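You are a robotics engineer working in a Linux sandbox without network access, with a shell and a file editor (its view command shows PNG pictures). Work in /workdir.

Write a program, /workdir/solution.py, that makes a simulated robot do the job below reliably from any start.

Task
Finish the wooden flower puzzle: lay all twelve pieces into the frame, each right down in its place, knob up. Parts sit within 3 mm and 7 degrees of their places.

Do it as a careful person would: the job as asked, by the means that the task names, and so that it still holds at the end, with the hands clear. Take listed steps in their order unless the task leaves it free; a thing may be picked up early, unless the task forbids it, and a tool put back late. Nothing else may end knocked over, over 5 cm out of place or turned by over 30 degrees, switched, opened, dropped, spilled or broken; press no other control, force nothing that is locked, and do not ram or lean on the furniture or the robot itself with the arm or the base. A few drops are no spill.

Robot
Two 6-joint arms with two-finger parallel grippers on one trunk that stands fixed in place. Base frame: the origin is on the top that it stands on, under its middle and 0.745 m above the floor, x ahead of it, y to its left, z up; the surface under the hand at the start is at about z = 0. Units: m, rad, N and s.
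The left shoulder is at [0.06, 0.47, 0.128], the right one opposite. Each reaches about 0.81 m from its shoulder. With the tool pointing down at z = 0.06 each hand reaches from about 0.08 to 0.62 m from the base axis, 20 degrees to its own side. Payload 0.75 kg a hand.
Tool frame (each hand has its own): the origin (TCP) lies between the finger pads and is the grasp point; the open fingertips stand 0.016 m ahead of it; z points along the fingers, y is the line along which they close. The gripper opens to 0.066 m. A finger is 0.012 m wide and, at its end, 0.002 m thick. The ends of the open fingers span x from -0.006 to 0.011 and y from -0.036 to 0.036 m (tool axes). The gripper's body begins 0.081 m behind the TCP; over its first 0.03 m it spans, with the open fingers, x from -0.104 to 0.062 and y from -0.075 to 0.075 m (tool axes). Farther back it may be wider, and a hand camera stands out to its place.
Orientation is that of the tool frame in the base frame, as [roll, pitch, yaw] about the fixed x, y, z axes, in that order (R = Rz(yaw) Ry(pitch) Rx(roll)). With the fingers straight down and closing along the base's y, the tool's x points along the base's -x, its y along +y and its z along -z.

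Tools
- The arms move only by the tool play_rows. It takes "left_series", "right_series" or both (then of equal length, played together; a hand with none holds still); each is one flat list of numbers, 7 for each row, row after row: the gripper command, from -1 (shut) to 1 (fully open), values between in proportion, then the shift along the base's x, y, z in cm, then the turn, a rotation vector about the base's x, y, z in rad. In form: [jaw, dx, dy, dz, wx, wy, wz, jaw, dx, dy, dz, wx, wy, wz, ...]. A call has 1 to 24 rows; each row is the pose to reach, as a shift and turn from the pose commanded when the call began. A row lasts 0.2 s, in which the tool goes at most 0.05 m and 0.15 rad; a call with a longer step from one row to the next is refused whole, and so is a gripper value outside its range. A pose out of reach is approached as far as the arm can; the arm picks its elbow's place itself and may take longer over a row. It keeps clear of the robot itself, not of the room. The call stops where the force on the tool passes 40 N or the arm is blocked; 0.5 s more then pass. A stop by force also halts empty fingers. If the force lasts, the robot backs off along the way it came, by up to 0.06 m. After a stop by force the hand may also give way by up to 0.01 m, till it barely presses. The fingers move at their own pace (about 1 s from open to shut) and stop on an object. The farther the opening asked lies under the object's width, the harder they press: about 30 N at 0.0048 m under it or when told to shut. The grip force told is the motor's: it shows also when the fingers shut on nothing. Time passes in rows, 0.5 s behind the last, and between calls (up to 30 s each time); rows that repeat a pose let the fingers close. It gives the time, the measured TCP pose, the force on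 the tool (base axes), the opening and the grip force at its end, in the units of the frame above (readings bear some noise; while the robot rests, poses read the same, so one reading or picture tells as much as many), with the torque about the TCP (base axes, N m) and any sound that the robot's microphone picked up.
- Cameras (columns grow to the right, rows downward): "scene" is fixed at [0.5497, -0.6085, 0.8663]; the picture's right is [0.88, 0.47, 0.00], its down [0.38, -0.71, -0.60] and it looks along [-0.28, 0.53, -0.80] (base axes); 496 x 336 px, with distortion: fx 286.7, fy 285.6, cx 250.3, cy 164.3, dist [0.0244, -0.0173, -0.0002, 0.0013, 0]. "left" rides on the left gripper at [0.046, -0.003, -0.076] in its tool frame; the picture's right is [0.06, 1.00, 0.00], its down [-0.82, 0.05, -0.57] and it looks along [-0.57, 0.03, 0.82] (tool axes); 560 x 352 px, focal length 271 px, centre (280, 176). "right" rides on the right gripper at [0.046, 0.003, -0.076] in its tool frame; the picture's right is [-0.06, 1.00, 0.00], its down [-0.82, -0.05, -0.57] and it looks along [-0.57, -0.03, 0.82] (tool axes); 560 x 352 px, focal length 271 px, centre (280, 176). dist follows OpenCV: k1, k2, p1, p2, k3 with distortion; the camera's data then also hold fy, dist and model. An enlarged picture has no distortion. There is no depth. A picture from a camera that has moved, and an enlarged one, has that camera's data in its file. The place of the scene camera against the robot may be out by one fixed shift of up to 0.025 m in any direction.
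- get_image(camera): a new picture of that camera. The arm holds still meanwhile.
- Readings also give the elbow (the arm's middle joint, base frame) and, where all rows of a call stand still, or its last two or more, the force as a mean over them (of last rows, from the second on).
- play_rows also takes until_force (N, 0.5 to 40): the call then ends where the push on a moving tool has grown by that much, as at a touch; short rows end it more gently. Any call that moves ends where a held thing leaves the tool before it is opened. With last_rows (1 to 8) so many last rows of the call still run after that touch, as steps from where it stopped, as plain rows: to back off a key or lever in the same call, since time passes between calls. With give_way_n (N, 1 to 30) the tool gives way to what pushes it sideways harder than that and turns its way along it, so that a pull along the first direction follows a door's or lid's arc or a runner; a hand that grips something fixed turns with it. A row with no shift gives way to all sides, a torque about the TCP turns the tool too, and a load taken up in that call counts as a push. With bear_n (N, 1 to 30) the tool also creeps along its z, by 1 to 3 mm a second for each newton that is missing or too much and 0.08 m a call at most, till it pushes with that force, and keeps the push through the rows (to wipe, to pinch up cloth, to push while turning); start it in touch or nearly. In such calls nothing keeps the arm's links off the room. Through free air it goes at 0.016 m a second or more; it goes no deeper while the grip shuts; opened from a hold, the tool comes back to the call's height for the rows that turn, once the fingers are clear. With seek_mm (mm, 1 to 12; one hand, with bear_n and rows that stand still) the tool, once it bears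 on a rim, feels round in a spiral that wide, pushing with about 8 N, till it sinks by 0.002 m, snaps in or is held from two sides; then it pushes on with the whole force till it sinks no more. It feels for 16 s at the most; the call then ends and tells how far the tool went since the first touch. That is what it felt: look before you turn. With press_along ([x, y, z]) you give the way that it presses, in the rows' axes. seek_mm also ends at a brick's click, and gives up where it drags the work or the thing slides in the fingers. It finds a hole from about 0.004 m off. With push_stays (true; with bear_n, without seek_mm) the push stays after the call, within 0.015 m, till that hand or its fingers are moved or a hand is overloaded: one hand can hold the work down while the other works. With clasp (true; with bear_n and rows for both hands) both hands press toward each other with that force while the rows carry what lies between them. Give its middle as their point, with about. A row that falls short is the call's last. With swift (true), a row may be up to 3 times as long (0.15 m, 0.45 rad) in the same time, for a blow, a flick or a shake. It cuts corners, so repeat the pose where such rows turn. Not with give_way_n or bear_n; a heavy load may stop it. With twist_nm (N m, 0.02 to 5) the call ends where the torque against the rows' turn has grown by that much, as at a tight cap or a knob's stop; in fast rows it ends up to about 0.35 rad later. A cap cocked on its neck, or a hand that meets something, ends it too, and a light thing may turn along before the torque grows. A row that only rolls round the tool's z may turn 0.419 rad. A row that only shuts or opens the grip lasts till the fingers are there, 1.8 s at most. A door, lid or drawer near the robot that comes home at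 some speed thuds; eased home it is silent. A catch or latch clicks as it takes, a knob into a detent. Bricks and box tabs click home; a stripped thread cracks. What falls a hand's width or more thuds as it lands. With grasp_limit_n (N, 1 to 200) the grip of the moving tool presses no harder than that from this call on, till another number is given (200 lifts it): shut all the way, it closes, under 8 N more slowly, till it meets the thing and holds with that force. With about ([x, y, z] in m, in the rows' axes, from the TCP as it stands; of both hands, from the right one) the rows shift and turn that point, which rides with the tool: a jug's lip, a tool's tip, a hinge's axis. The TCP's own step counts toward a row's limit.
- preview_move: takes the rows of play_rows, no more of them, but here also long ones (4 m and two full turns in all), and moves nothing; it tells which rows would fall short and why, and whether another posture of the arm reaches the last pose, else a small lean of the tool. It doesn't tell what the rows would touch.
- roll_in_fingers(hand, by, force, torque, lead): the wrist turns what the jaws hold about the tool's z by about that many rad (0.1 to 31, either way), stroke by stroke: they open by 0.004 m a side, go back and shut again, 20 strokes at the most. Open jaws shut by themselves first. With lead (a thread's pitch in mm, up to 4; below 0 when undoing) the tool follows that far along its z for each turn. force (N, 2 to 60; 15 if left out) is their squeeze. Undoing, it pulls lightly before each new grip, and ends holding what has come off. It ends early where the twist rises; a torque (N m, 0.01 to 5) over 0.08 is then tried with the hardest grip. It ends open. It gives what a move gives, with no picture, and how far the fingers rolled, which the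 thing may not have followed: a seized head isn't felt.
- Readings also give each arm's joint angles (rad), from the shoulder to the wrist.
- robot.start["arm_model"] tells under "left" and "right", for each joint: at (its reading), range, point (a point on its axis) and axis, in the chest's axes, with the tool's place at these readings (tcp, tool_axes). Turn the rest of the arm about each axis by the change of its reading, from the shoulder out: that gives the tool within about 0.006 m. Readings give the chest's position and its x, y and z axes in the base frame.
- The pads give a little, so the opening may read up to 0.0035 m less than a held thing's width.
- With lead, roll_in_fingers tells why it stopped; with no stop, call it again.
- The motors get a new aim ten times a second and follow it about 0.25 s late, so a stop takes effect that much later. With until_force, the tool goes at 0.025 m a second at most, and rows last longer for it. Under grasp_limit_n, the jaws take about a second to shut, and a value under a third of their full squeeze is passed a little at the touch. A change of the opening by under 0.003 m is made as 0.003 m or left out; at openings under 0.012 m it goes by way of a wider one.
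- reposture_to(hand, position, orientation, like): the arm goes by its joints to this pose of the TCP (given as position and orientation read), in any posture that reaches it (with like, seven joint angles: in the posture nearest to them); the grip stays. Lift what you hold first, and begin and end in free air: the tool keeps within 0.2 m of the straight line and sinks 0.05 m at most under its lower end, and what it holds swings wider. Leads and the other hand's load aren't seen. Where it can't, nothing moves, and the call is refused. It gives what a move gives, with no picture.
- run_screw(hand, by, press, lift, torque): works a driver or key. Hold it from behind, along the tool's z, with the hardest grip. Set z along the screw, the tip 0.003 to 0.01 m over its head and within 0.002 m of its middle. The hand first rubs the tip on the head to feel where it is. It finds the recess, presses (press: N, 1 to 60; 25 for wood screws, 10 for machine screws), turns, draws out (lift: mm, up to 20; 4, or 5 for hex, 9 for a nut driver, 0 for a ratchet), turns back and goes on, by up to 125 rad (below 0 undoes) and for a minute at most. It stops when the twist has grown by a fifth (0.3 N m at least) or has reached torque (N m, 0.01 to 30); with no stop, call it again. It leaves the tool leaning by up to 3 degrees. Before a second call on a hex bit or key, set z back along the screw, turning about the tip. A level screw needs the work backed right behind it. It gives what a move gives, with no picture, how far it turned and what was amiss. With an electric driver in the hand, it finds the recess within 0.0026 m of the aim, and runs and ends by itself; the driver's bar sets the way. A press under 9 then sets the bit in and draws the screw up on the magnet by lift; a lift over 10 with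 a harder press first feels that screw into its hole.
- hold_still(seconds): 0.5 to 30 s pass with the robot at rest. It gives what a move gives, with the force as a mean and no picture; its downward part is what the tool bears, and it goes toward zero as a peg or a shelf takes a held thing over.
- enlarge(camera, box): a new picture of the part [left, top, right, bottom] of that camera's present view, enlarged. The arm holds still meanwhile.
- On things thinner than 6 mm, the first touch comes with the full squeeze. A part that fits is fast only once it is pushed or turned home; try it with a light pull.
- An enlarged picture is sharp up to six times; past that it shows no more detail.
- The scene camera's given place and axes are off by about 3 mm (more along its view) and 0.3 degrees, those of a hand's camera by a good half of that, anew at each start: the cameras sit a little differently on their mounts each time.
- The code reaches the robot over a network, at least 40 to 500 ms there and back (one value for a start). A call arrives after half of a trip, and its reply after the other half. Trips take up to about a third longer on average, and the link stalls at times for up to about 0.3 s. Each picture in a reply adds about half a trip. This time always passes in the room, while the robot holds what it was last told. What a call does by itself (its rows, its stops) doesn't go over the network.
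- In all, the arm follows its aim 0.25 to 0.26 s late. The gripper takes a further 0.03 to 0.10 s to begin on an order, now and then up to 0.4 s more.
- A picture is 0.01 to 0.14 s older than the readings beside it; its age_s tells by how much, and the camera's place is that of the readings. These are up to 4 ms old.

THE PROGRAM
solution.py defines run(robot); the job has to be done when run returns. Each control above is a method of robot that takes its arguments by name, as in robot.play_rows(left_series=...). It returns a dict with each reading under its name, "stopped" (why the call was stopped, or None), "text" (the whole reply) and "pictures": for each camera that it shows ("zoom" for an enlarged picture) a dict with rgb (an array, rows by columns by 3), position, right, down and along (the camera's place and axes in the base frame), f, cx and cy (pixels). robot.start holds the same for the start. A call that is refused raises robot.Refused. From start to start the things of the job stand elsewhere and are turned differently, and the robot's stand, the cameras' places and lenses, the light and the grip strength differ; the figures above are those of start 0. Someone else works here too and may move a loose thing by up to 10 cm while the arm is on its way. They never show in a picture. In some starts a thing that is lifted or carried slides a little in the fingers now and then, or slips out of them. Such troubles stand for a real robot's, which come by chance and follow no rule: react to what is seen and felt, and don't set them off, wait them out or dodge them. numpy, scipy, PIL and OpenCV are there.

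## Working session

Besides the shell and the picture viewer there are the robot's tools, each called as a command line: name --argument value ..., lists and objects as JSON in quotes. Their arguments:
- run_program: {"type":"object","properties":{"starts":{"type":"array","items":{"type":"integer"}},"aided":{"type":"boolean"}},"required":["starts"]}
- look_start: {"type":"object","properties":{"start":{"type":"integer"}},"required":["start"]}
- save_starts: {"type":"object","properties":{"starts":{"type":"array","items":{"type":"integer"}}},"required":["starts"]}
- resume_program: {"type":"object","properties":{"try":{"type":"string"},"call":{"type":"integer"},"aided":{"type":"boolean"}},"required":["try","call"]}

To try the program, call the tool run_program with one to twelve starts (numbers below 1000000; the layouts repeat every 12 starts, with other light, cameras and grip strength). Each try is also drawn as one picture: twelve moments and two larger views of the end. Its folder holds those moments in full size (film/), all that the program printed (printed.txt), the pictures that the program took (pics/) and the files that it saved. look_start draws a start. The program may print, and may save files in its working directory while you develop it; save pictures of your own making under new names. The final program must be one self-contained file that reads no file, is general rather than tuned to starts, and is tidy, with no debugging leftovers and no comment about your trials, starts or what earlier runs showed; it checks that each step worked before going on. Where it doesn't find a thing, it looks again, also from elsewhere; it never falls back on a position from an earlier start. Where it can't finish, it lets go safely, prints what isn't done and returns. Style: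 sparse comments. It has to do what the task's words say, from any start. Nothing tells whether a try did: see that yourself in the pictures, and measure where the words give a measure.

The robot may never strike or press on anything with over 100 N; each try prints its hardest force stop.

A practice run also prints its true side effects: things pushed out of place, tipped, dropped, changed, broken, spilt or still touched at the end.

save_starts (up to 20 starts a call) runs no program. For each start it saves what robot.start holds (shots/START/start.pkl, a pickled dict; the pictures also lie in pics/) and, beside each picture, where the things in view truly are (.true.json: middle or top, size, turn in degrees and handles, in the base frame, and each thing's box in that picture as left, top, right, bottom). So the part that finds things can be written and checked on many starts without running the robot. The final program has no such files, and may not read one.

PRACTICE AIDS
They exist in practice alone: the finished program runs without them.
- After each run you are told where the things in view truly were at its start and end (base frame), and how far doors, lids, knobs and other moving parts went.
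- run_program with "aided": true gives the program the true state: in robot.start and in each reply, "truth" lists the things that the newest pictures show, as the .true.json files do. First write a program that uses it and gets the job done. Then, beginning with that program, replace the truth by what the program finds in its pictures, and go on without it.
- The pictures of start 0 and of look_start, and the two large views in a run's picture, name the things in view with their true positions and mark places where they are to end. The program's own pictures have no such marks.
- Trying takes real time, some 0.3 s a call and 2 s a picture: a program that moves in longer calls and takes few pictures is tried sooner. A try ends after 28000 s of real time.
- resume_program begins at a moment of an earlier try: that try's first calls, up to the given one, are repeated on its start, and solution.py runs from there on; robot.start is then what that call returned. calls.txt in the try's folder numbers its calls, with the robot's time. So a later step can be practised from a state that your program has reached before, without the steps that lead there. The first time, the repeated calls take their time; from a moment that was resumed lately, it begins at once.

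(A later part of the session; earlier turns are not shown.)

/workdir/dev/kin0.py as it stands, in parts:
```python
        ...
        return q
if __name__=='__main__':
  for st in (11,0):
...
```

```bash
cd /workdir && ls -la . src dev && cat src/a_geometry.py src/b_puzzle.py
```

```text
.:
total 64
drwxr-xr-x  8 agent agent  4096 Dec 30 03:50 .
drwxr-xr-x 22 root  root   4096 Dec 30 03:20 ..
drwxr-xr-x  2 agent agent  4096 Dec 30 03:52 dev
drwxr-xr-x  2 agent agent  4096 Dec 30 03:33 pics
drwxr-xr-x 13 agent agent  4096 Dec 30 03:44 runs
drwxr-xr-x 14 agent agent  4096 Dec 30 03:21 shots
-rw-r--r--  1 agent agent 31378 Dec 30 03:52 solution.py
drwxr-xr-x  2 agent agent  4096 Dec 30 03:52 src
drwxr-xr-x  3 agent agent  4096 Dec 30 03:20 start0

dev:
total 5484
drwxr-xr-x 2 agent agent    4096 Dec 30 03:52 .
drwxr-xr-x 8 agent agent    4096 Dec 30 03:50 ..
-rw-r--r-- 1 agent agent    1151 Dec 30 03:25 base0.py
-rw-r--r-- 1 agent agent 2819503 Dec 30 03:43 cal0.pkl
-rw-r--r-- 1 agent agent 2711418 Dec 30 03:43 cal11.pkl
-rw-r--r-- 1 agent agent     276 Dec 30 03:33 geo1.pkl
-rw-r--r-- 1 agent agent    2383 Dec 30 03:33 geo1.py
-rw-r--r-- 1 agent agent    2191 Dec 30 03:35 geo2.pkl
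-rw-r--r-- 1 agent agent    4434 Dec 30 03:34 geo2.py
-rw-r--r-- 1 agent agent    3261 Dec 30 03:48 geo3.py
-rw-r--r-- 1 agent agent    2465 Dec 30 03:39 kin0.py
-rw-r--r-- 1 agent agent     716 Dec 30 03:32 mos.py
-rw-r--r-- 1 agent agent     965 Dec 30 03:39 plot.py
-rw-r--r-- 1 agent agent    1071 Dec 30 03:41 t1.py
-rw-r--r-- 1 agent agent     695 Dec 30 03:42 t2.py
-rw-r--r-- 1 agent agent    1791 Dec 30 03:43 t3.py
-rw-r--r-- 1 agent agent     726 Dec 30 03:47 t4.py
-rw-r--r-- 1 agent agent    8466 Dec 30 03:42 v0.py
-rw-r--r-- 1 agent agent    2639 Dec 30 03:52 x_collect.py

src:
total 44
drwxr-xr-x 2 agent agent  4096 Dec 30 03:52 .
drwxr-xr-x 8 agent agent  4096 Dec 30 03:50 ..
-rw-r--r-- 1 agent agent  2811 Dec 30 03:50 a_geometry.py
-rw-r--r-- 1 agent agent  3900 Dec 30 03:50 b_puzzle.py
-rw-r--r-- 1 agent agent 12473 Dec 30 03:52 c_vision.py
-rw-r--r-- 1 agent agent  9555 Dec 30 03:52 e_arm.py
"""Lays the twelve pieces of the wooden flower puzzle into their frame. Lengths are in mm."""
import cv2
import numpy as np
from scipy.optimize import least_squares
from scipy.spatial.transform import Rotation

# ---------------------------------------------------------------- poses and polygons


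def pose(shift=(0, 0, 0), turn=(0, 0, 0)):
    T = np.eye(4)
    T[:3, :3] = cv2.Rodrigues(np.array(turn, float))[0]
    T[:3, 3] = shift
    return T


def flat(x, y, yaw, z=0.0):
    return pose((x, y, z), (0, 0, yaw))


def inv(T):
    out = np.eye(4)
    out[:3, :3] = T[:3, :3].T
    out[:3, 3] = -T[:3, :3].T @ T[:3, 3]
    return out


def apply(T, points):
    return np.asarray(points, float) @ T[:3, :3].T + T[:3, 3]


def rotvec(T):
    return Rotation.from_matrix(T[:3, :3]).as_rotvec()


def twist(T):
    return np.r_[T[:3, 3], rotvec(T)]


def difference(A, B):
    """Shift and turn from B to A, in the outer axes."""
    return np.r_[A[:3, 3] - B[:3, 3], rotvec(A @ inv(B))]


def yaw_of(T):
    return np.arctan2(T[1, 0] - T[0, 1], T[0, 0] + T[1, 1])


def tilt_of(T):
    return np.arccos(np.clip(T[2, 2], -1, 1))


def levelled(T, z):
    return flat(T[0, 3], T[1, 3], yaw_of(T), z)


def raised(T, height):
    return pose((0, 0, height)) @ T


def distance(A, B):
    return np.hypot(*(A[:2, 3] - B[:2, 3]))


def wrap(angle, period=2 * np.pi):
    return (angle + period / 2) % period - period / 2


def unit(v):
    return v / np.maximum(np.linalg.norm(v, axis=-1, keepdims=True), 1e-9)


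def lift(points, z=0.0):
    return np.c_[points, np.full(len(points), z)]


def put(T, polygon):
    return apply(T, lift(polygon))[:, :2]


def polar(radius, degrees):
    return np.c_[radius * np.cos(np.radians(degrees)), radius * np.sin(np.radians(degrees))]


def outward(tangent):
    return tangent[..., ::-1] * [1, -1]


def shrunk(polygon, by):
    after = outward(unit(np.roll(polygon, -1, 0) - polygon))
    before = np.roll(after, 1, 0)
    return polygon - by * (before + after) / (1 + (before * after).sum(1, keepdims=True))


def depth_in(polygon, points):
    contour = polygon.astype('f4')
    return np.array([cv2.pointPolygonTest(contour, (float(p[0]), float(p[1])), True) for p in points])


def walk(polygon, step, closed=True, margin=0.8):
    """Points along the sides of a polygon, and their outward normals."""
    points, normals = [], []
    for a, b in zip(polygon, np.roll(polygon, -1, 0) if closed else polygon[1:]):
        length = np.linalg.norm(b - a) - 2 * margin
        if length > 0.3:
            count = max(1, round(length / step))
            for s in margin + (np.arange(count) + 0.5) * length / count:
                points.append(a + unit(b - a) * s)
                normals.append(outward(unit(b - a)))
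    return np.array(points), np.array(normals)


# ---------------------------------------------------------------- the puzzle
# Frame axes: origin in the middle of the top face, x toward the flower.
# Piece axes: origin on the top face under the knob, x toward the tip.

FRAME_HEIGHT, RECESS_DEPTH = 18.0, 5.4
THICKNESS, KNOB_HEIGHT, KNOB_RADIUS = 7.0, 20.0, 6.0
BOARD_HEIGHT = 8.0
CLEARANCE, LINE_INSET, LINE_WIDTH = 0.5, 0.45, 0.65
FRAME_OUTLINE = np.array([(-140, -105), (140, -105), (140, 105), (-140, 105)], float)
FLOWER = flat(72.0, 36.05, np.radians(22))
LOBE = polar(np.array([43.57, 50.87, 55.55, 60.38, 55.55, 50.87, 43.57]), np.array([-30, -21.8, -11.8, 0, 11.8, 21.8, 30]))
HEXAGON = polar(21.1, np.arange(30, 390, 60))
STALK = np.array([(-31.48, -6.91), (-57.03, -22.25), (-77.33, -37.32), (-99.06, -58.06), (-115.63, -78.57),
                  (-104.39, -92.45), (-87.01, -69.09), (-68.27, -49.89), (-46.53, -32.24), (-23.59, -16.77),
                  (-0.18, -3.58), (-7.18, 5.16)])
STEMS = [((-3.7, 0), (20, 10.7)), ((-46, -0.3), (-48.8, -17.7)), ((-88.5, -36.7), (-85.5, -45)),
         ((-78.2, -59.7), (-69.8, -68.3)), ((-18.5, -14), (9.5, -31.5))]
CLOUDS = [(-123.5, 90.5, 14, 4.9), (-106.3, 86.3, 17, 5.8), (106.7, 94.8, 11.3, 3.9), (120.7, 90.6, 12.8, 4.4),
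          (102.7, -69.5, 29.7, 6.5)]


def colour(*rgb):
    return np.log(np.array(rgb, float) + 20)


CREAM, PEACH, PINK, CLOUD = colour(235, 226, 212), colour(228, 180, 140), colour(232, 122, 148), colour(238, 234, 224)
FLOOR, WALL, INK, TABLE = colour(215, 185, 130), colour(135, 100, 60), colour(90, 70, 60), colour(150, 152, 147)
LINE, KNOB = colour(70, 60, 45), colour(185, 135, 90)
PAINT = {'yellow': colour(215, 185, 55), 'orange': colour(235, 150, 80), 'green': colour(90, 160, 80),
         'brown': colour(150, 92, 58)}


def wave(x):
    return -16.8 + 2.9 * np.sin(x * np.pi / 20)


def print_colour(points):
    k = np.clip(points[:, 1:2] / 105, 0, 1)
    return np.where(points[:, 1:2] < wave(points[:, :1]), PINK, CREAM * (1 - k) + PEACH * k)


class Kind:
    """A shape of piece; cell is its share of the recess, places are its poses in the frame."""

    def __init__(self, name, paint, cell, knob, origins, marks=(), symmetry=1):
        self.name, self.paint, self.symmetry = name, paint, symmetry
        self.cell = cell - knob
        self.outline = shrunk(self.cell, CLEARANCE)
        self.marks = [np.array(m, float) - knob for m in marks]
        self.radius = np.linalg.norm(self.outline, axis=1).max()
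        self.places = [T @ pose((*knob, THICKNESS - RECESS_DEPTH)) for T in origins]


def leaf(name, length, width, x, y, degrees):
    half = np.c_[length * np.array([0, 0.06, 0.168, 0.334, 0.523, 0.74, 1]),
                 -width / 2 * np.array([0.208, 0.559, 0.86, 1, 0.917, 0.61, 0.06])]
    veins = [((0.02 * length, 0), (0.93 * length, 0))]
    veins += [((at * length, 0), ((at + 0.147) * length, side * 0.265 * width)) for at in (0.127, 0.522) for side in (-1, 1)]
    return Kind(name, 'green', np.r_[half, half[::-1] * [1, -1]], (0.429 * length, 0),
                [flat(x, y, np.radians(degrees))], veins)


SIXTHS = [FLOWER @ flat(0, 0, k * np.pi / 3) for k in range(6)]
STALK_AXES = flat(-110.0, -85.5, np.radians(39.07))
PETAL = Kind('petal', 'yellow', np.r_[LOBE, HEXAGON[[0, 5]]], (37.0, 0), SIXTHS,
             [((46.2, 4.7), (51.2, 5.9)), ((47.1, 0), (54.2, 0)), ((46.2, -4.7), (51.2, -5.9))])
MIDDLE = Kind('middle', 'orange', HEXAGON, (0, 0), [FLOWER], symmetry=6)
KINDS = [leaf('large leaf', 88.8, 41.0, -66.03, -67.93, -8.0), leaf('long leaf', 80.95, 30.9, -88.46, -36.46, 108.0),
         leaf('broad leaf', 62.7, 37.85, -46.56, 0.0, 80.0), leaf('small leaf', 53.1, 27.0, 8.71, -32.4, -19.8),
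         Kind('stalk', 'brown', put(inv(STALK_AXES), STALK), (69.0, 8.8), [STALK_AXES]), PETAL, MIDDLE]
RECESSES = [put(k.places[0], k.cell) for k in KINDS[:5]] + [np.vstack([put(T, LOBE[:6]) for T in SIXTHS])]
```

```bash
cd /workdir && cat src/c_vision.py src/e_arm.py dev/x_collect.py
```

```text
# ---------------------------------------------------------------- fitting edge models to pictures


class Edges:
    """Edge samples. Going along its normal, each has a colour step at `first` and another at `second`.
    The second step of a wall shows only when the wall faces the camera."""

    FIELDS = ('first', 'second', 'normal', 'tangent', 'before', 'between', 'after', 'wall', 'weight')

    def __init__(self, first, second, normal, before, between, after, wall=False, weight=1.0, tangent=None):
        count = len(first)
        self.first, self.second = first, second
        self.normal = normal if normal.shape[1] == 3 else lift(normal)
        self.tangent = np.cross((0, 0, 1), self.normal) if tangent is None else np.broadcast_to(tangent, (count, 3))
        self.before, self.between, self.after = (np.broadcast_to(c, (count, 3)) for c in (before, between, after))
        self.wall, self.weight = np.broadcast_to(wall, count), np.broadcast_to(weight, count)

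    @staticmethod
    def join(parts):
        return Edges(**{name: np.concatenate([getattr(p, name) for p in parts]) for name in Edges.FIELDS})

    def only(self, keep):
        return Edges(**{name: getattr(self, name)[keep] for name in Edges.FIELDS})

    def moved(self, T):
        out = self.only(slice(None))
        out.first, out.second = apply(T, self.first), apply(T, self.second)
        out.normal, out.tangent = self.normal @ T[:3, :3].T, self.tangent @ T[:3, :3].T
        return out


def stroke(points, normals, width, ground, ink):
    return Edges(lift(points - width / 2 * normals), lift(points + width / 2 * normals), normals, ground, ink, ground)


def frame_edges():
    points, normals = walk(FRAME_OUTLINE, 5)
    parts = [Edges(lift(points), lift(points, -FRAME_HEIGHT), normals, print_colour(points), WALL, TABLE, True, 0.0)]
    for recess in RECESSES:
        points, normals = walk(recess, 3)
        parts.append(Edges(lift(points), lift(points, -RECESS_DEPTH), -normals, print_colour(points), WALL, FLOOR, True))
    x = np.arange(-138, 139, 3.0)
    points, normals = np.c_[x, wave(x)], unit(np.c_[wave(x - 0.5) - wave(x + 0.5), np.ones(len(x))])
    clear = np.all([depth_in(recess, points) < -3 for recess in RECESSES], 0)
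    parts.append(Edges(lift(points), lift(points), normals, PINK, CREAM, CREAM).only(clear))
    for stem in STEMS:
        points, normals = walk(np.array(stem), 3, False, 2)
        parts.append(stroke(points, normals, 2.1, print_colour(points), INK))
    for x, y, a, b in CLOUDS:
        ring = polar(1.0, np.linspace(0, 360, int(1.5 * a), endpoint=False))
        points = ring * (a, b) + (x, y)
        clear = np.all([np.hypot(*((points - c[:2]) / np.add(c[2:], 1.5)).T) > 1 for c in CLOUDS if c[0] != x], 0)
        ground = print_colour(points)
        parts.append(Edges(lift(points), lift(points), unit(ring / (a, b)), CLOUD, ground, ground).only(clear))
    return Edges.join(parts)


FRAME_EDGES = frame_edges()
FINGER_BLADE = np.array([(9, 0, 17), (9, 2.5, 17), (-3, 0, 17), (-3, 2.5, 17), (22, 0, -28), (-16, 0, -45), (22, 45, -28),
                         (-16, 45, -45)], float)


class View:
    """A picture, with the camera's pose in the world and the part of it that the fingers leave free."""

    def __init__(self, picture, camera, mount, opening):
        self.rgb, self.f = picture['rgb'], picture['f']
        self.centre = np.array([picture['cx'], picture['cy']]) - 0.5
        self.camera, self.zoom = camera, picture['f'] / 271
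        self.log = np.log(self.rgb.astype('f4') + 20)
        self.blurs = {}
        self.free = np.zeros(self.rgb.shape[:2], 'u1')
        self.free[2:-2, 2:-2] = 1
        for side in (-1, 1):
            self.hide(self.free, apply(inv(mount), (FINGER_BLADE + (0, opening / 2, 0)) * (1, side, 1)), 3 * self.zoom)

    def pixels(self, points):
        return self.f * points[..., :2] / np.maximum(points[..., 2:], 3) + self.centre

    def hide(self, mask, points, margin):
        hull = cv2.convexHull(np.clip(self.pixels(points), -2e4, 2e4).round().astype('i4'))
        cv2.fillConvexPoly(mask, hull, 0)
        cv2.polylines(mask, [hull], True, 0, int(2 * margin + 1))

    def blurred(self, sigma):
        if sigma not in self.blurs:
            self.blurs[sigma] = cv2.GaussianBlur(self.log, (0, 0), sigma)
        return self.blurs[sigma]

    def on_plane(self, pixels, z):
        rays = lift((np.atleast_2d(pixels) - self.centre) / self.f, 1.0) @ self.camera[:3, :3].T
        return self.camera[:3, 3] + rays * (z - self.camera[2, 3]) / np.minimum(rays[:, 2:], -0.05)

    def sees(self, points):
        points = apply(inv(self.camera), points)
        return (points[:, 2] > 20) & (sample(self.free, self.pixels(points)[None], True)[0] > 0)


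def sample(image, pixels, nearest=False):
    pixels = np.ascontiguousarray(pixels, 'f4')
    return cv2.remap(image, pixels, None, cv2.INTER_NEAREST if nearest else cv2.INTER_LINEAR, borderMode=cv2.BORDER_REPLICATE)


def responses(view, edges, T, reach, sigma, free):
    """How well the picture shows each visible edge sample at each offset along its normal. T is in camera axes."""
    X = apply(T, edges.first)
    at = view.pixels(X)
    seen = np.flatnonzero((X[:, 2] > 20) & (sample(free, at[None], True)[0] > 0))
    if len(seen) < 6:
        return None
    X, at, R = X[seen], at[seen], T[:3, :3].T
    along = unit(view.pixels(X + 0.1 * edges.tangent[seen] @ R) - at)
    across = outward(along)
    across *= np.sign(((view.pixels(X + 0.1 * edges.normal[seen] @ R) - at) * across).sum(1, keepdims=True))
    gap = ((view.pixels(apply(T, edges.second[seen])) - at) * across).sum(1)
    hidden = (edges.wall[seen] & (gap <= 0))[:, None]
    gap = np.maximum(gap, 0)
    step1 = np.where(hidden, edges.after[seen], edges.between[seen]) - edges.before[seen]
    step2 = np.where(hidden, 0, edges.after[seen] - edges.between[seen]) * edges.weight[seen, None]
    spacing = 0.6 * sigma
    count = int(np.ceil(reach / spacing)) + 2
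    offsets = np.arange(-count, count + 1) * spacing
    image, aside = view.blurred(sigma), 1.2 * sigma * along[:, None]
    response = 0
    for step, shift in ((step1, 0 * gap), (step2, gap)):
        where = at[:, None] + (offsets + shift[:, None])[..., None] * across[:, None]
        profile = np.einsum('ndc,nc->nd', sample(image, where - aside) + sample(image, where + aside), step)
        response = response + 1.2 * (profile[:, 2:] - profile[:, :-2])
    overlap = np.exp(-0.35 * (gap / sigma) ** 2)
    size = np.sqrt(np.maximum((step1 ** 2 + step2 ** 2 + 2 * overlap[:, None] * step1 * step2).sum(1), 0.02))
    offsets = offsets[1:-1]
    response *= sample(free, at[:, None] + offsets[:, None] * across[:, None], True)
    return seen, X, across, offsets, response / (size * (0.5 * size + 0.05))[:, None]


def nearest_peaks(offsets, response, reach):
    inner = response[:, 1:-1]
    quality = np.tanh(inner) * ((inner > response[:, :-2]) & (inner >= response[:, 2:]))
    best = np.argmax(quality / (1 + (offsets[1:-1] / reach) ** 2), 1)
    rows = np.arange(len(best))
    a, b, c = (response[rows, best + k] for k in range(3))
    between = np.clip(0.5 * (a - c) / np.minimum(a - 2 * b + c, -1e-9), -1, 1)
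    return offsets[best + 1] + (offsets[1] - offsets[0]) * between, np.clip(quality[rows, best], 0, 1)


class Fit:
    """A pose in the world, the share of the visible edges that agree with it, and how well it is determined."""

    def __init__(self, T, score=0.0, count=0, information=None):
        self.T, self.score, self.count, self.information = T, score, count, information


def fit(view, edges, guess, stages, spread, free=None, prior=None):
    """Moves a model onto the picture's edges. Stages are (reach, blur) in pixels; spread is how far the pose may
    lie from the prior, in the model's own axes. `edges` may depend on the camera's place in those axes."""
    free = view.free if free is None else free
    T, prior = inv(view.camera) @ guess, inv(view.camera) @ (guess if prior is None else prior)
    stiffness = np.diag(1 / np.square(spread)) if np.ndim(spread) == 1 else spread
    for reach, sigma in stages:
        model = edges(inv(T)[:3, 3]) if callable(edges) else edges
        found = responses(view, model, T, reach, sigma, free)
        if found is None:
            return Fit(guess)
        seen, X, across, offsets, response = found
        offset, quality = nearest_peaks(offsets, response, reach)
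        pull = np.c_[across, -(across * X[:, :2]).sum(1) / X[:, 2]] * view.f / X[:, 2:] @ T[:3, :3]
        J = np.c_[pull, np.cross(model.first[seen], pull)]
        home, x = stiffness @ twist(inv(T) @ prior), np.zeros(6)
        for tolerance in np.geomspace(0.7 * reach, max(0.4, 0.12 * reach), 6):
            weight = (quality / (1 + ((offset - J @ x) / tolerance) ** 2) / (0.5 * sigma)) ** 2
            information = J.T @ (J * weight[:, None])
            x = np.linalg.solve(information + stiffness, J.T @ (weight * offset) + home)
        T = T @ pose(x[:3], x[3:])
    agree = quality * np.exp(-((offset - J @ x) / sigma) ** 2)
    return Fit(view.camera @ T, agree.mean(), len(agree), information)


def slide(view, edges, guesses, reach, sigma, free=None):
    """Shifts each guess across the picture to where most of its edges fit; returns (score, pose), best first."""
    steps = np.arange(-reach, reach + 1e-6, 0.7 * sigma)
    shifts = np.stack(np.meshgrid(steps, steps), -1).reshape(-1, 2)
    out = []
    for guess in guesses:
        T = inv(view.camera) @ guess
        model = edges(inv(T)[:3, 3]) if callable(edges) else edges
        found = responses(view, model, T, 1.42 * reach, sigma, view.free if free is None else free)
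        if found is not None:
            seen, X, across, offsets, response = found
            index = np.rint((across @ shifts.T - offsets[0]) / (offsets[1] - offsets[0])).astype(int)
            scores = np.take_along_axis(np.clip(np.tanh(response), 0, 1), index, 1).sum(0) / (len(seen) + 10)
            middle = X.mean(0)
            target = middle + np.r_[shifts[scores.argmax()] * middle[2] / view.f, 0]
            out.append((scores.max(), view.camera @ pose(turn=np.cross(unit(middle), unit(target))) @ T))
    return sorted(out, key=lambda item: -item[0])


# ---------------------------------------------------------------- finding the frame

LOOSE = [50, 50, 50, 0.3, 0.3, 0.3]
FINE = [(5, 1.0), (3, 0.8), (2, 0.8)]


def refit_frame(view, guess, reach=36, turn=0.14, edges=FRAME_EDGES, free=None):
    about = [view.camera @ pose(turn=(0, 0, a)) @ inv(view.camera) @ guess for a in np.arange(-turn, turn + 1e-6, 0.035)]
    fits = [fit(view, edges, T, [(16, 2.5), (12, 2.0), (8, 1.5)] + FINE, LOOSE, free)
            for _, T in slide(view, edges, about, reach, 2.5, free)[:3]]
    return max(fits, key=lambda f: f.score, default=Fit(guess))


def find_frame(view):
    """Searches the whole picture for the frame by its pink band."""
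    cell, half = 4.0, 45
    x, y = np.meshgrid(np.arange(-100, 800, cell), np.arange(-500, 500, cell))
    ground = np.c_[x.ravel(), y.ravel(), np.full(x.size, FRAME_HEIGHT)]
    pixels = view.pixels(apply(inv(view.camera), ground)).reshape(*x.shape, 2)
    r, g, b = cv2.split(sample(view.blurred(1.0), pixels))
    pink = np.where((r - g > 0.17) & (b - g > 0.02), 1.0, -1.0).astype('f4') * sample(view.free, pixels, True)
    local = np.stack(np.meshgrid(*[np.arange(-half, half + 1) * cell] * 2), -1).reshape(-1, 2)
    inside = depth_in(FRAME_OUTLINE, local)
    band = (inside > 0) & (local[:, 1] < wave(local[:, 0])) & np.all([depth_in(p, local) < 0 for p in RECESSES], 0)
    template = np.where(band, 1.0, np.where(inside > -12, -0.1, 0)).reshape(2 * half + 1, -1).astype('f4')
    found = []
    for degrees in range(0, 360, 6):
        turned = cv2.warpAffine(template, cv2.getRotationMatrix2D((half, half), -degrees, 1), template.shape)
        scores = cv2.filter2D(pink + 0.6 * np.abs(pink), -1, turned, borderType=cv2.BORDER_CONSTANT)
        k = scores.argmax()
        found.append((scores.max(), flat(*ground[k, :2], np.radians(degrees), FRAME_HEIGHT)))
    found.sort(key=lambda item: -item[0])
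    guesses = []
    for score, T in found:
        if score > max(60, 0.7 * found[0][0]) and all(abs(wrap(yaw_of(T) - yaw_of(G))) > 0.3 for G in guesses):
            guesses.append(T)
    return max((refit_frame(view, T, 24) for T in guesses[:4]), key=lambda f: f.score, default=Fit(None))


# ---------------------------------------------------------------- the arms

JOINTS = [0, 1, 3, 4, 5, 6]
FRICTION = np.array([4, 13, 9, 3, 4.5, 3.5]) * 1e-3
OPEN = 66.0
DOWN = pose(turn=(0, np.pi, 0))


def hand_pose(point, yaw, lean=0.0):
    """The tool pointing down at a point; its camera looks along yaw, and a lean tips the fingers that way too."""
    return pose(point, (0, 0, yaw)) @ pose(turn=(0, -lean, 0)) @ DOWN


def camera_pose(picture):
    T = np.eye(4)
    T[:3, :3] = Rotation.from_matrix(np.array([picture[k] for k in ('right', 'down', 'along')]).T).as_matrix()
    T[:3, 3] = 1000 * np.array(picture['position'])
    return T


def angle_about(axis, u, v):
    return np.arctan2(axis @ np.cross(u, v), u @ v - (u @ axis) * (v @ axis))


class Arm:
    """Poses are true ones: the joints stand `offset` from their readings, and the readings trail the command by
    `sag` plus friction."""

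    def __init__(self, robot, side):
        self.robot, self.side = robot, side
        self.sign = 1 if side == 'left' else -1
        model = robot.start['arm_model'][side]
        chest = pose(1000 * np.array(robot.start['chest position']))
        self.at, self.limits = np.array(model['at'])[JOINTS], np.array(model['range'])[JOINTS]
        self.points = apply(chest, 1000 * np.array(model['point'])[JOINTS])
        self.axes = unit(np.array(model['axis'])[JOINTS])
        self.home = chest @ pose(1000 * np.array(model['tcp']), Rotation.from_matrix(np.array(model['tool_axes']).T).as_rotvec())
        self.offset, self.sag = np.zeros(6), np.zeros(6)
        self.read(robot.start)
        self.command, self.jaw = self.q.copy(), OPEN
        self.read_mount = inv(self.fk(self.q)) @ camera_pose(robot.start['pictures'][side])
        self.mount = self.read_mount

    def fk(self, q, jacobian=False):
        T, axes, points = np.eye(4), [], []
        for axis, point, angle in zip(self.axes, self.points, q - self.at):
            axes.append(T[:3, :3] @ axis)
            points.append(T[:3, :3] @ point + T[:3, 3])
            link = pose(turn=axis * angle)
            link[:3, 3] = point - link[:3, :3] @ point
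            T = T @ link
        T = T @ self.home
        return (T, np.r_[np.cross(axes, T[:3, 3] - np.array(points)).T, np.transpose(axes)]) if jacobian else T

    def polish(self, T, q, rounds=2):
        for _ in range(rounds):
            now, J = self.fk(q, True)
            q = q + np.linalg.solve(J, difference(T, now))
        return q

    def ik(self, T):
        """Joint angles with the elbow up and the wrist bent down, or None."""
        shoulder, elbow, wrist = self.points[[1, 2, 4]]
        axes, G = self.axes, T @ inv(self.home)
        target = apply(G, wrist) - shoulder
        upper, fore = elbow - shoulder, wrist - elbow
        cosine = (target @ target - upper @ upper - fore @ fore) / (2 * np.linalg.norm(upper) * np.linalg.norm(fore))
        if abs(cosine) > 0.995:
            return None
        d = np.zeros(6)
        d[2] = np.arccos(cosine) - angle_about(axes[2], upper, fore)
        d[0] = angle_about(axes[0], wrist - shoulder, target)
        R = pose(turn=axes[0] * d[0])[:3, :3]
        bend = pose(turn=axes[2] * d[2])[:3, :3]
        d[1] = angle_about(axes[1], upper + bend @ fore, R.T @ target)
        rest = (R @ pose(turn=axes[1] * d[1])[:3, :3] @ bend).T @ G[:3, :3]
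        d[3] = angle_about(axes[3], axes[5], rest @ axes[5])
        rest = pose(turn=-axes[3] * d[3])[:3, :3] @ rest
        d[4] = angle_about(axes[4], axes[5], rest @ axes[5])
        rest = pose(turn=-axes[4] * d[4])[:3, :3] @ rest
        d[5] = angle_about(axes[5], axes[4], rest @ axes[4])
        return self.polish(T, wrap(self.at + d), 1)

    def joints_for(self, T, margin=0.03):
        """The readings at which the tool is truly at T, or None if that is out of reach."""
        q = self.ik(T)
        if q is None:
            return None
        q = q - self.offset
        q[5] = wrap(q[5])
        within = np.all((q > self.limits[:, 0] + margin) & (q < self.limits[:, 1] - margin))
        return q if within and 0.4 + margin < q[2] < 2.75 and abs(q[3]) < 1.3 and q[4] > 0.3 else None

    def read(self, reply):
        self.reply = reply
        T = pose(1000 * np.array(reply[self.side + '_position']),
                 Rotation.from_euler('xyz', reply[self.side + '_orientation']).as_rotvec())
        self.q = self.polish(T, np.array(reply[self.side + '_joint angles'])[JOINTS])
        self.opening = 1000 * reply[self.side + '_gripper_width']

    @property
    def tool(self):
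        return self.fk(self.q + self.offset)

    def play(self, commands, **options):
        """Plays joint commands as rows. False if the call was cut short."""
        for first in range(0, len(commands), 20):
            rows, start = [], self.fk(self.command)
            for q in commands[first:first + 20]:
                step = difference(self.fk(q), start)
                rows += [2 * self.jaw / OPEN - 1, *(step[:3] / 10), *step[3:]]
            reply = self.robot.play_rows(**{self.side + '_series': [float(v) for v in rows]}, **options)
            self.read(reply)
            self.command = np.array(q)
            if reply['stopped'] or 'out of reach' in reply['text']:
                self.command = self.q + self.sag
                return False
        return True

    def drive(self, path, learn=True, **options):
        """Follows a path of readings, leading each moving joint by its friction."""
        before, commands = self.q, []
        for a, b in zip([before] + path, path):
            heading = np.sign(b - a) * (np.abs(b - a) > 1e-3)
            commands.append(b + self.sag + heading * FRICTION)
        done = self.play(self.bridged(commands), **options)
        if done and learn:
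            lag = self.command - self.q
            moved = np.abs(self.q - before) > 0.004
            self.sag = np.where(moved & (heading != 0), 0.3 * self.sag + 0.7 * (lag - heading * FRICTION), self.sag)
            self.sag = np.clip(self.sag, lag - 1.3 * FRICTION, lag + 1.3 * FRICTION)
        return done

    def bridged(self, commands):
        out, last = [], self.command
        for q in commands:
            step = difference(self.fk(q), self.fk(last))
            count = int(max(np.linalg.norm(step[:3]) / 46, np.linalg.norm(step[3:]) / 0.14)) + 1
            out += [last + (q - last) * k / count for k in range(1, count + 1)]
            last = q
        return out

    def line(self, start, end, pace=35.0):
        """Readings along a straight line of the tool, which turns as the joints do."""
        A, B = self.fk(start), self.fk(end)
        turning = sum(np.linalg.norm(rotvec(self.fk(start + (end - start) * (k + 0.25)) @ inv(self.fk(start + (end - start) * k))))
                      for k in np.arange(0, 1, 0.25))
        count = int(max(np.linalg.norm(B[:3, 3] - A[:3, 3]) / pace, turning / 0.13)) + 1
        path = []
        for k in np.arange(1, count + 1) / count:
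            q = start + (end - start) * k
            T = self.fk(q)
            T[:3, 3] = A[:3, 3] + (B[:3, 3] - A[:3, 3]) * k
            straight = self.polish(T, q, 3)
            path.append(straight if np.abs(straight - q).max() < 0.8 and 0.35 < straight[2] < 2.8 else q)
        return path

    def move(self, *poses, pace=35.0, **options):
        path = [self.q]
        for T in poses:
            q = self.joints_for(T, 0.0)
            if q is None:
                return False
            path += self.line(path[-1], q, pace)
        return self.drive(path[1:] + path[-1:], **options)

    def settle(self, T, within=1.5, tries=4):
        """Corrects the pose by the readings."""
        for _ in range(tries):
            error = difference(T, self.tool)
            if np.linalg.norm(error[:3]) < within and np.linalg.norm(error[3:]) < 0.015 * within:
                return True
            q = self.joints_for(T, 0.0)
            if q is None or not self.drive(self.line(self.q, q)):
                return False
        return False

    def grip(self, opening, **options):
        self.jaw = opening
        self.play([self.command], **options)

    def look(self, box=None):
        reply = self.robot.get_image(camera=self.side) if box is None else self.robot.enlarge(camera=self.side, box=box)
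        picture = reply['pictures'][self.side if box is None else 'zoom']
        self.q = self.polish(camera_pose(picture) @ inv(self.read_mount), self.q)
        return View(picture, self.tool @ self.mount, self.mount, self.opening)

    def calibrate(self, sightings, frame):
        """Fits joint offsets and the camera's mount to sightings (readings, camera in frame axes); returns the frame."""
        def unpack(x):
            return x[:6], self.read_mount @ pose(x[6:9], x[9:12]), flat(x[12], x[13], x[14], FRAME_HEIGHT)

        def misfit(x):
            offset, mount, where = unpack(x)
            errors = [difference(where @ camera @ inv(mount), self.fk(q + offset)) for q, camera in sightings]
            return np.r_[(np.array(errors) / [0.4, 0.4, 0.4, 0.002, 0.002, 0.002]).ravel(), (x - start) / spread]

        start = np.r_[np.zeros(12), frame[:2, 3], yaw_of(frame)]
        spread = np.array([0.015, 0.01, 0.01, 0.06, 0.04, 0.08, 1.5, 1.5, 1.5, 0.003, 0.003, 0.003, 30, 30, 0.2])
        solved = least_squares(misfit, start, x_scale=spread, loss='soft_l1')
        self.offset, self.mount, frame = unpack(solved.x)
        self.misfit = solved.fun[:-15].reshape(-1, 6) * [0.4, 0.4, 0.4, 2, 2, 2]
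        return frame


import pickle
np.set_printoptions(precision=2,suppress=True,linewidth=170)
LOG=[]
_look=Arm.look
def look(self,box=None,tag=''):
    v=_look(self,box)
    LOG.append(dict(tag=tag,side=self.side,rgb=v.rgb,f=v.f,cx=v.centre[0]+.5,cy=v.centre[1]+.5,camera=v.camera,mount=self.mount,opening=self.opening,q=self.q.copy(),tool=self.tool))
    return v
Arm.look=look
def run(robot):
    arms=[Arm(robot,s) for s in ('right','left')]
    truth=robot.start['truth']
    for a in arms:
        assert a.move(hand_pose((280,a.sign*400,220),0))
    frames={}
    try:
      for a in arms:
        for y in (170,):
            assert a.move(hand_pose((330,a.sign*y,230),-a.sign*np.pi/2,0.0))
            v=a.look(tag='find'); f=find_frame(v)
            print(a.side,'find',round(f.score,2),f.count,twist(f.T))
        frame=f.T; sight=[(a.q.copy(),inv(f.T)@v.camera)]
        frame=a.calibrate(sight,frame)
        to=unit(a.points[1,:2]-frame[:2,3]); radial=np.arctan2(*(-to)[::-1])
        near=frame[:2,3]+to*max(20,np.linalg.norm(a.points[1,:2]-frame[:2,3])-500)
        for turn,z,side in ((1.3,130,0),(2.5,100,30),(0,90,-30),(-1.3,150,-20),(-2.5,110,20)):
            p=near+outward(to)*side
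            ok=a.move(hand_pose((*p,z),radial+turn*a.sign*-1))
            v=a.look(tag='cal'); f=refit_frame(v,frame)
            print('  ',ok,round(f.score,2),f.count,difference(f.T,frame)*[1,1,1,1e3,1e3,1e3])
            if f.score>.4:
                sight.append((a.q.copy(),inv(f.T)@v.camera)); frame=a.calibrate(sight,frame)
        print(' offset',a.offset*1e3,'mount',a.mount[:3,3],'frame',frame[:2,3],np.degrees(yaw_of(frame)).round(2),'rms',np.sqrt((a.misfit**2).mean(0)))
        frames[a.side]=frame
        for x,y,yaw in ((330,150,0),(200,170,0),(300,330,0),(200,280,0),(330,480,0),(400,300,0)):
            ok=a.move(hand_pose((x,a.sign*y,240),yaw,-0.1)); a.look(tag='survey')
        for t in truth:
            if 'board' in t['name'] or 'frame' in t['name'] or 'piece' not in t['name']: continue
            c=np.array(t['centre'])*1e3
            if (c[1]-frame[1,3])*a.sign<0: continue
            radial=np.arctan2(*(c[:2]-a.points[1,:2])[::-1])
            T=hand_pose((c[0]-15*np.cos(radial),c[1]-15*np.sin(radial),75),radial)
            ok=a.move(T); a.look(tag='near '+t['name']); LOG[-1]['truth']=t
            a.look([140,20,420,196],tag='zoom '+t['name']); LOG[-1]['truth']=t
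        a.move(hand_pose((300,a.sign*300,120),0))
        for w in (40,12,0,66):
            a.grip(w); a.look(tag='jaw')
        a.move(hand_pose((280,a.sign*400,220),0))
    finally:
        pickle.dump((truth,frames,LOG),open('log.pkl','wb'))
```

```bash
cd /workdir && python -c "
import pickle
s=pickle.load(open('shots/0/start.pkl','rb'))
print(s.keys())
"; ls shots/0 shots/0/pics; cat shots/0/pics/*scene*.true.json | head -c 1500; ls runs
```

```text
dict_keys(['stopped', 'text', 'time', 'left_position', 'left_orientation', 'left_wrist_force', 'left_ft_torque', 'left_gripper_width', 'left_grasp_force', 'left_joint angles', 'left_elbow', 'right_position', 'right_orientation', 'right_wrist_force', 'right_ft_torque', 'right_gripper_width', 'right_grasp_force', 'right_joint angles', 'right_elbow', 'chest position', 'chest axes', 'pictures', 'arm_model'])
shots/0:
pics
start.pkl

shots/0/pics:
000_left.json
000_left.png
000_left.true.json
000_right.json
000_right.png
000_right.true.json
000_scene.json
000_scene.png
000_scene.true.json
{"time_s": 0.0, "things": [{"name": "puzzle frame", "centre": [0.308, -0.021, 0.009], "size": [0.28, 0.21, 0.018], "yaw": 162.0, "tilt": 0, "foot_top_z": [0.0, 0.018], "box": [224, 136, 319, 208]}, {"name": "yellow petal piece", "centre": [0.463, 0.173, 0.022], "size": [0.041, 0.042, 0.027], "yaw": 125.0, "tilt": 0, "foot_top_z": [0.008, 0.035], "box": [323, 140, 335, 149]}, {"name": "yellow petal piece", "centre": [0.344, 0.272, 0.022], "size": [0.041, 0.042, 0.027], "yaw": 84.0, "tilt": 0, "foot_top_z": [0.008, 0.035], "box": [304, 114, 314, 123]}, {"name": "yellow petal piece", "centre": [0.192, 0.367, 0.019], "size": [0.041, 0.042, 0.027], "yaw": -60.0, "tilt": 21, "foot_top_z": [-0.003, 0.042], "box": [281, 89, 290, 97]}, {"name": "yellow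 petal piece", "centre": [0.465, -0.424, 0.022], "size": [0.041, 0.042, 0.027], "yaw": 158.0, "tilt": 0, "foot_top_z": [0.008, 0.035], "box": [252, 283, 267, 299]}, {"name": "yellow petal piece", "centre": [0.354, -0.411, 0.022], "size": [0.041, 0.042, 0.027], "yaw": 24.0, "tilt": 0, "foot_top_z": [0.008, 0.035], "box": [219, 259, 234, 274]}, {"name": "yellow petal piece", "centre": [0.232, -0.272, 0.022], "size": [0.041, 0.042, 0.027], "yaw": 174.0, "tilt": 0, "foot_top_z": [0.008, 0.035], "box": [211, 205, 224, 216]}, {"name": "orange middle piece", "centre": [0.353, -0.3, 0.022], "size": [0.036, 0.041, 0.027], "yaw": -80.0, "tilt": 0, "foot_top_z": [0.008, 0.035], "box": [239, 228, 251, 241]}, {"name": "large leaf piece", "centre": [0002_start1
003_start0
004_start11
004_start8
005_start11
006_start0
006_start11
007_start11
007_start3
008_start11
008_start3
```

run_program --starts '[0]' --aided true

```text
start 0: the program ran to its end; ended at 121 s after 108 calls; force stops 0; side effects: none; picture: runs/009_start0/film.png
truly, at the start (base frame, m): puzzle frame middle [0.308, -0.021, 0.009], turned 162.0 degrees; yellow petal piece middle [0.463, 0.173, 0.022], turned 125.0 degrees; yellow petal piece middle [0.344, 0.272, 0.022], turned 84.0 degrees; yellow petal piece middle [0.192, 0.367, 0.019], turned -60.0 degrees; yellow petal piece middle [0.465, -0.424, 0.022], turned 158.0 degrees; yellow petal piece middle [0.354, -0.411, 0.022], turned 24.0 degrees; yellow petal piece middle [0.232, -0.272, 0.022], turned 174.0 degrees; orange middle piece middle [0.353, -0.3, 0.022], turned -80.0 degrees; large leaf piece middle [0.327, 0.386, 0.022], turned 124.0 degrees; long leaf piece middle [0.458, -0.295, 0.022], turned 151.0 degrees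; broad leaf piece middle [0.202, -0.416, 0.018], turned -175.0 degrees; small leaf piece middle [0.253, 0.257, 0.022], turned -54.0 degrees; brown stalk piece middle [0.415, 0.319, 0.022], turned -80.0 degrees; puzzle pieces board middle [0.35, -0.333, 0.004], turned -92.0 degrees; puzzle parts board middle [0.333, 0.275, 0.004], turned -85.0 degrees
truly, at the end (base frame, m): puzzle frame middle [0.308, -0.021, 0.009], turned 162.0 degrees; yellow petal piece middle [0.463, 0.173, 0.022], turned 125.0 degrees; yellow petal piece middle [0.344, 0.272, 0.022], turned 84.0 degrees; yellow petal piece middle [0.192, 0.367, 0.019], turned -60.0 degrees; yellow petal piece middle [0.465, -0.424, 0.022], turned 158.0 degrees; yellow petal piece middle [0.354, -0.411, 0.022], turned 24.0 degrees; orange middle piece middle [0.353, -0.3, 0.022], turned -80.0 degrees; large leaf piece middle [0.327, 0.386, 0.022], turned 124.0 degrees; long leaf piece middle [0.458, -0.295, 0.022], turned 151.0 degrees; broad leaf piece middle [0.202, -0.416, 0.018], turned -175.0 degrees; small leaf piece middle [0.253, 0.257, 0.022], turned -54.0 degrees; brown stalk piece middle [0.415, 0.319, 0.022], turned -80.0 degrees; puzzle pieces board middle [0.35, -0.333, 0.004], turned -92.0 degrees; yellow t-shirt middle [0.305, -0.586, 0.028], its own corners (two of the hem, then the upper outer ends) [[0.242, -0.568, 0.002], [0.271, -0.655, 0.002], [0.301, -0.682, 0.001], [0.261, -0.504, 0.001]], the middle of its top edge [0.405, -0.607, 0.002], 20% lying open; puzzle parts board middle [0.333, 0.275, 0.004], turned -85.0 degrees
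right find 0.74 640 [318.03 -21.09  10.08  -0.1    0.02   2.87]
   True 0.75 425 [-0.78 -1.6   0.29 -0.3   2.59  0.18]
   True 0.75 314 [-0.18 -0.09 -0.29 -1.05  1.78 -0.38]
   True 0.75 354 [ 0.2   0.68  0.18 -0.85 -3.18 -0.36]
   True 0.73 362 [ 0.17  0.24 -0.05 -0.64  0.46 -0.59]
   True 0.74 326 [-0.28 -0.06  0.11  2.34  0.06 -0.32]
 offset [ 0.01 -0.89 -3.4  67.35 30.68 12.99] mount [ 47.55   2.64 -77.31] frame [292.21 -11.6 ] 163.81 rms [0.11 0.18 0.14 0.82 0.9  0.32]
left find 0.16 564 [428.19 -57.54   6.99   0.39   0.12   2.71]
   True 0.24 113 [  -0.58   11.38   36.2   -62.8  -265.03   94.3 ]
   True 0.29 47 [ 22.93  62.45 -27.03 517.46  -2.85 316.39]
   True 0.1 684 [ -37.33  -17.85  -13.46  146.21   53.68 -220.59]
   True 0.27 83 [ 26.88  -1.57 -12.64 -47.98   4.54 151.99]
   True 0.01 18 [  39.39   37.53    9.47  103.36 -139.42  141.86]
 offset [   2.71   58.96    9.49 -233.25 -246.03   -9.6 ] mount [ 46.89  -2.55 -75.2 ] frame [548.21 -66.38] 154.86 rms [0.01 0.   0.05 0.03 0.2  0.02]
```

```bash
cd /workdir && cat > dev/sheet.py <<'EOF'
import sys,pickle,cv2,numpy as np
def sheet(imgs,name,cols=3,labels=None,scale=1.0):
    h=max(i.shape[0] for i in imgs);w=max(i.shape[1] for i in imgs)
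    rows=(len(imgs)+cols-1)//cols
    out=np.zeros((rows*h,cols*w,3),'u1')
    for k,i in enumerate(imgs):
        i=np.ascontiguousarray(i).copy()
        if labels: cv2.putText(i,str(labels[k]),(4,16),0,0.5,(255,0,0),1,cv2.LINE_AA)
        out[k//cols*h:k//cols*h+i.shape[0],k%cols*w:k%cols*w+i.shape[1]]=i
    if scale!=1: out=cv2.resize(out,None,fx=scale,fy=scale,interpolation=cv2.INTER_AREA)
    cv2.imwrite(name,out[...,::-1])
if __name__=='__main__':
    truth,frames,LOG=pickle.load(open(sys.argv[1],'rb'))
    idx=[k for k,l in enumerate(LOG) if any(l['tag'].startswith(t) for t in sys.argv[2].split(','))]
    sheet([LOG[k]['rgb'] for k in idx],'pics/sheet.png',int(sys.argv[3]) if len(sys.argv)>3 else 3,[f"{k} {LOG[k]['side']} {LOG[k]['tag']}" for k in idx],float(sys.argv[4]) if len(sys.argv)>4 else 1)
EOF
python dev/sheet.py runs/009_start0/log.pkl find 2
```

```text
(no output)
```

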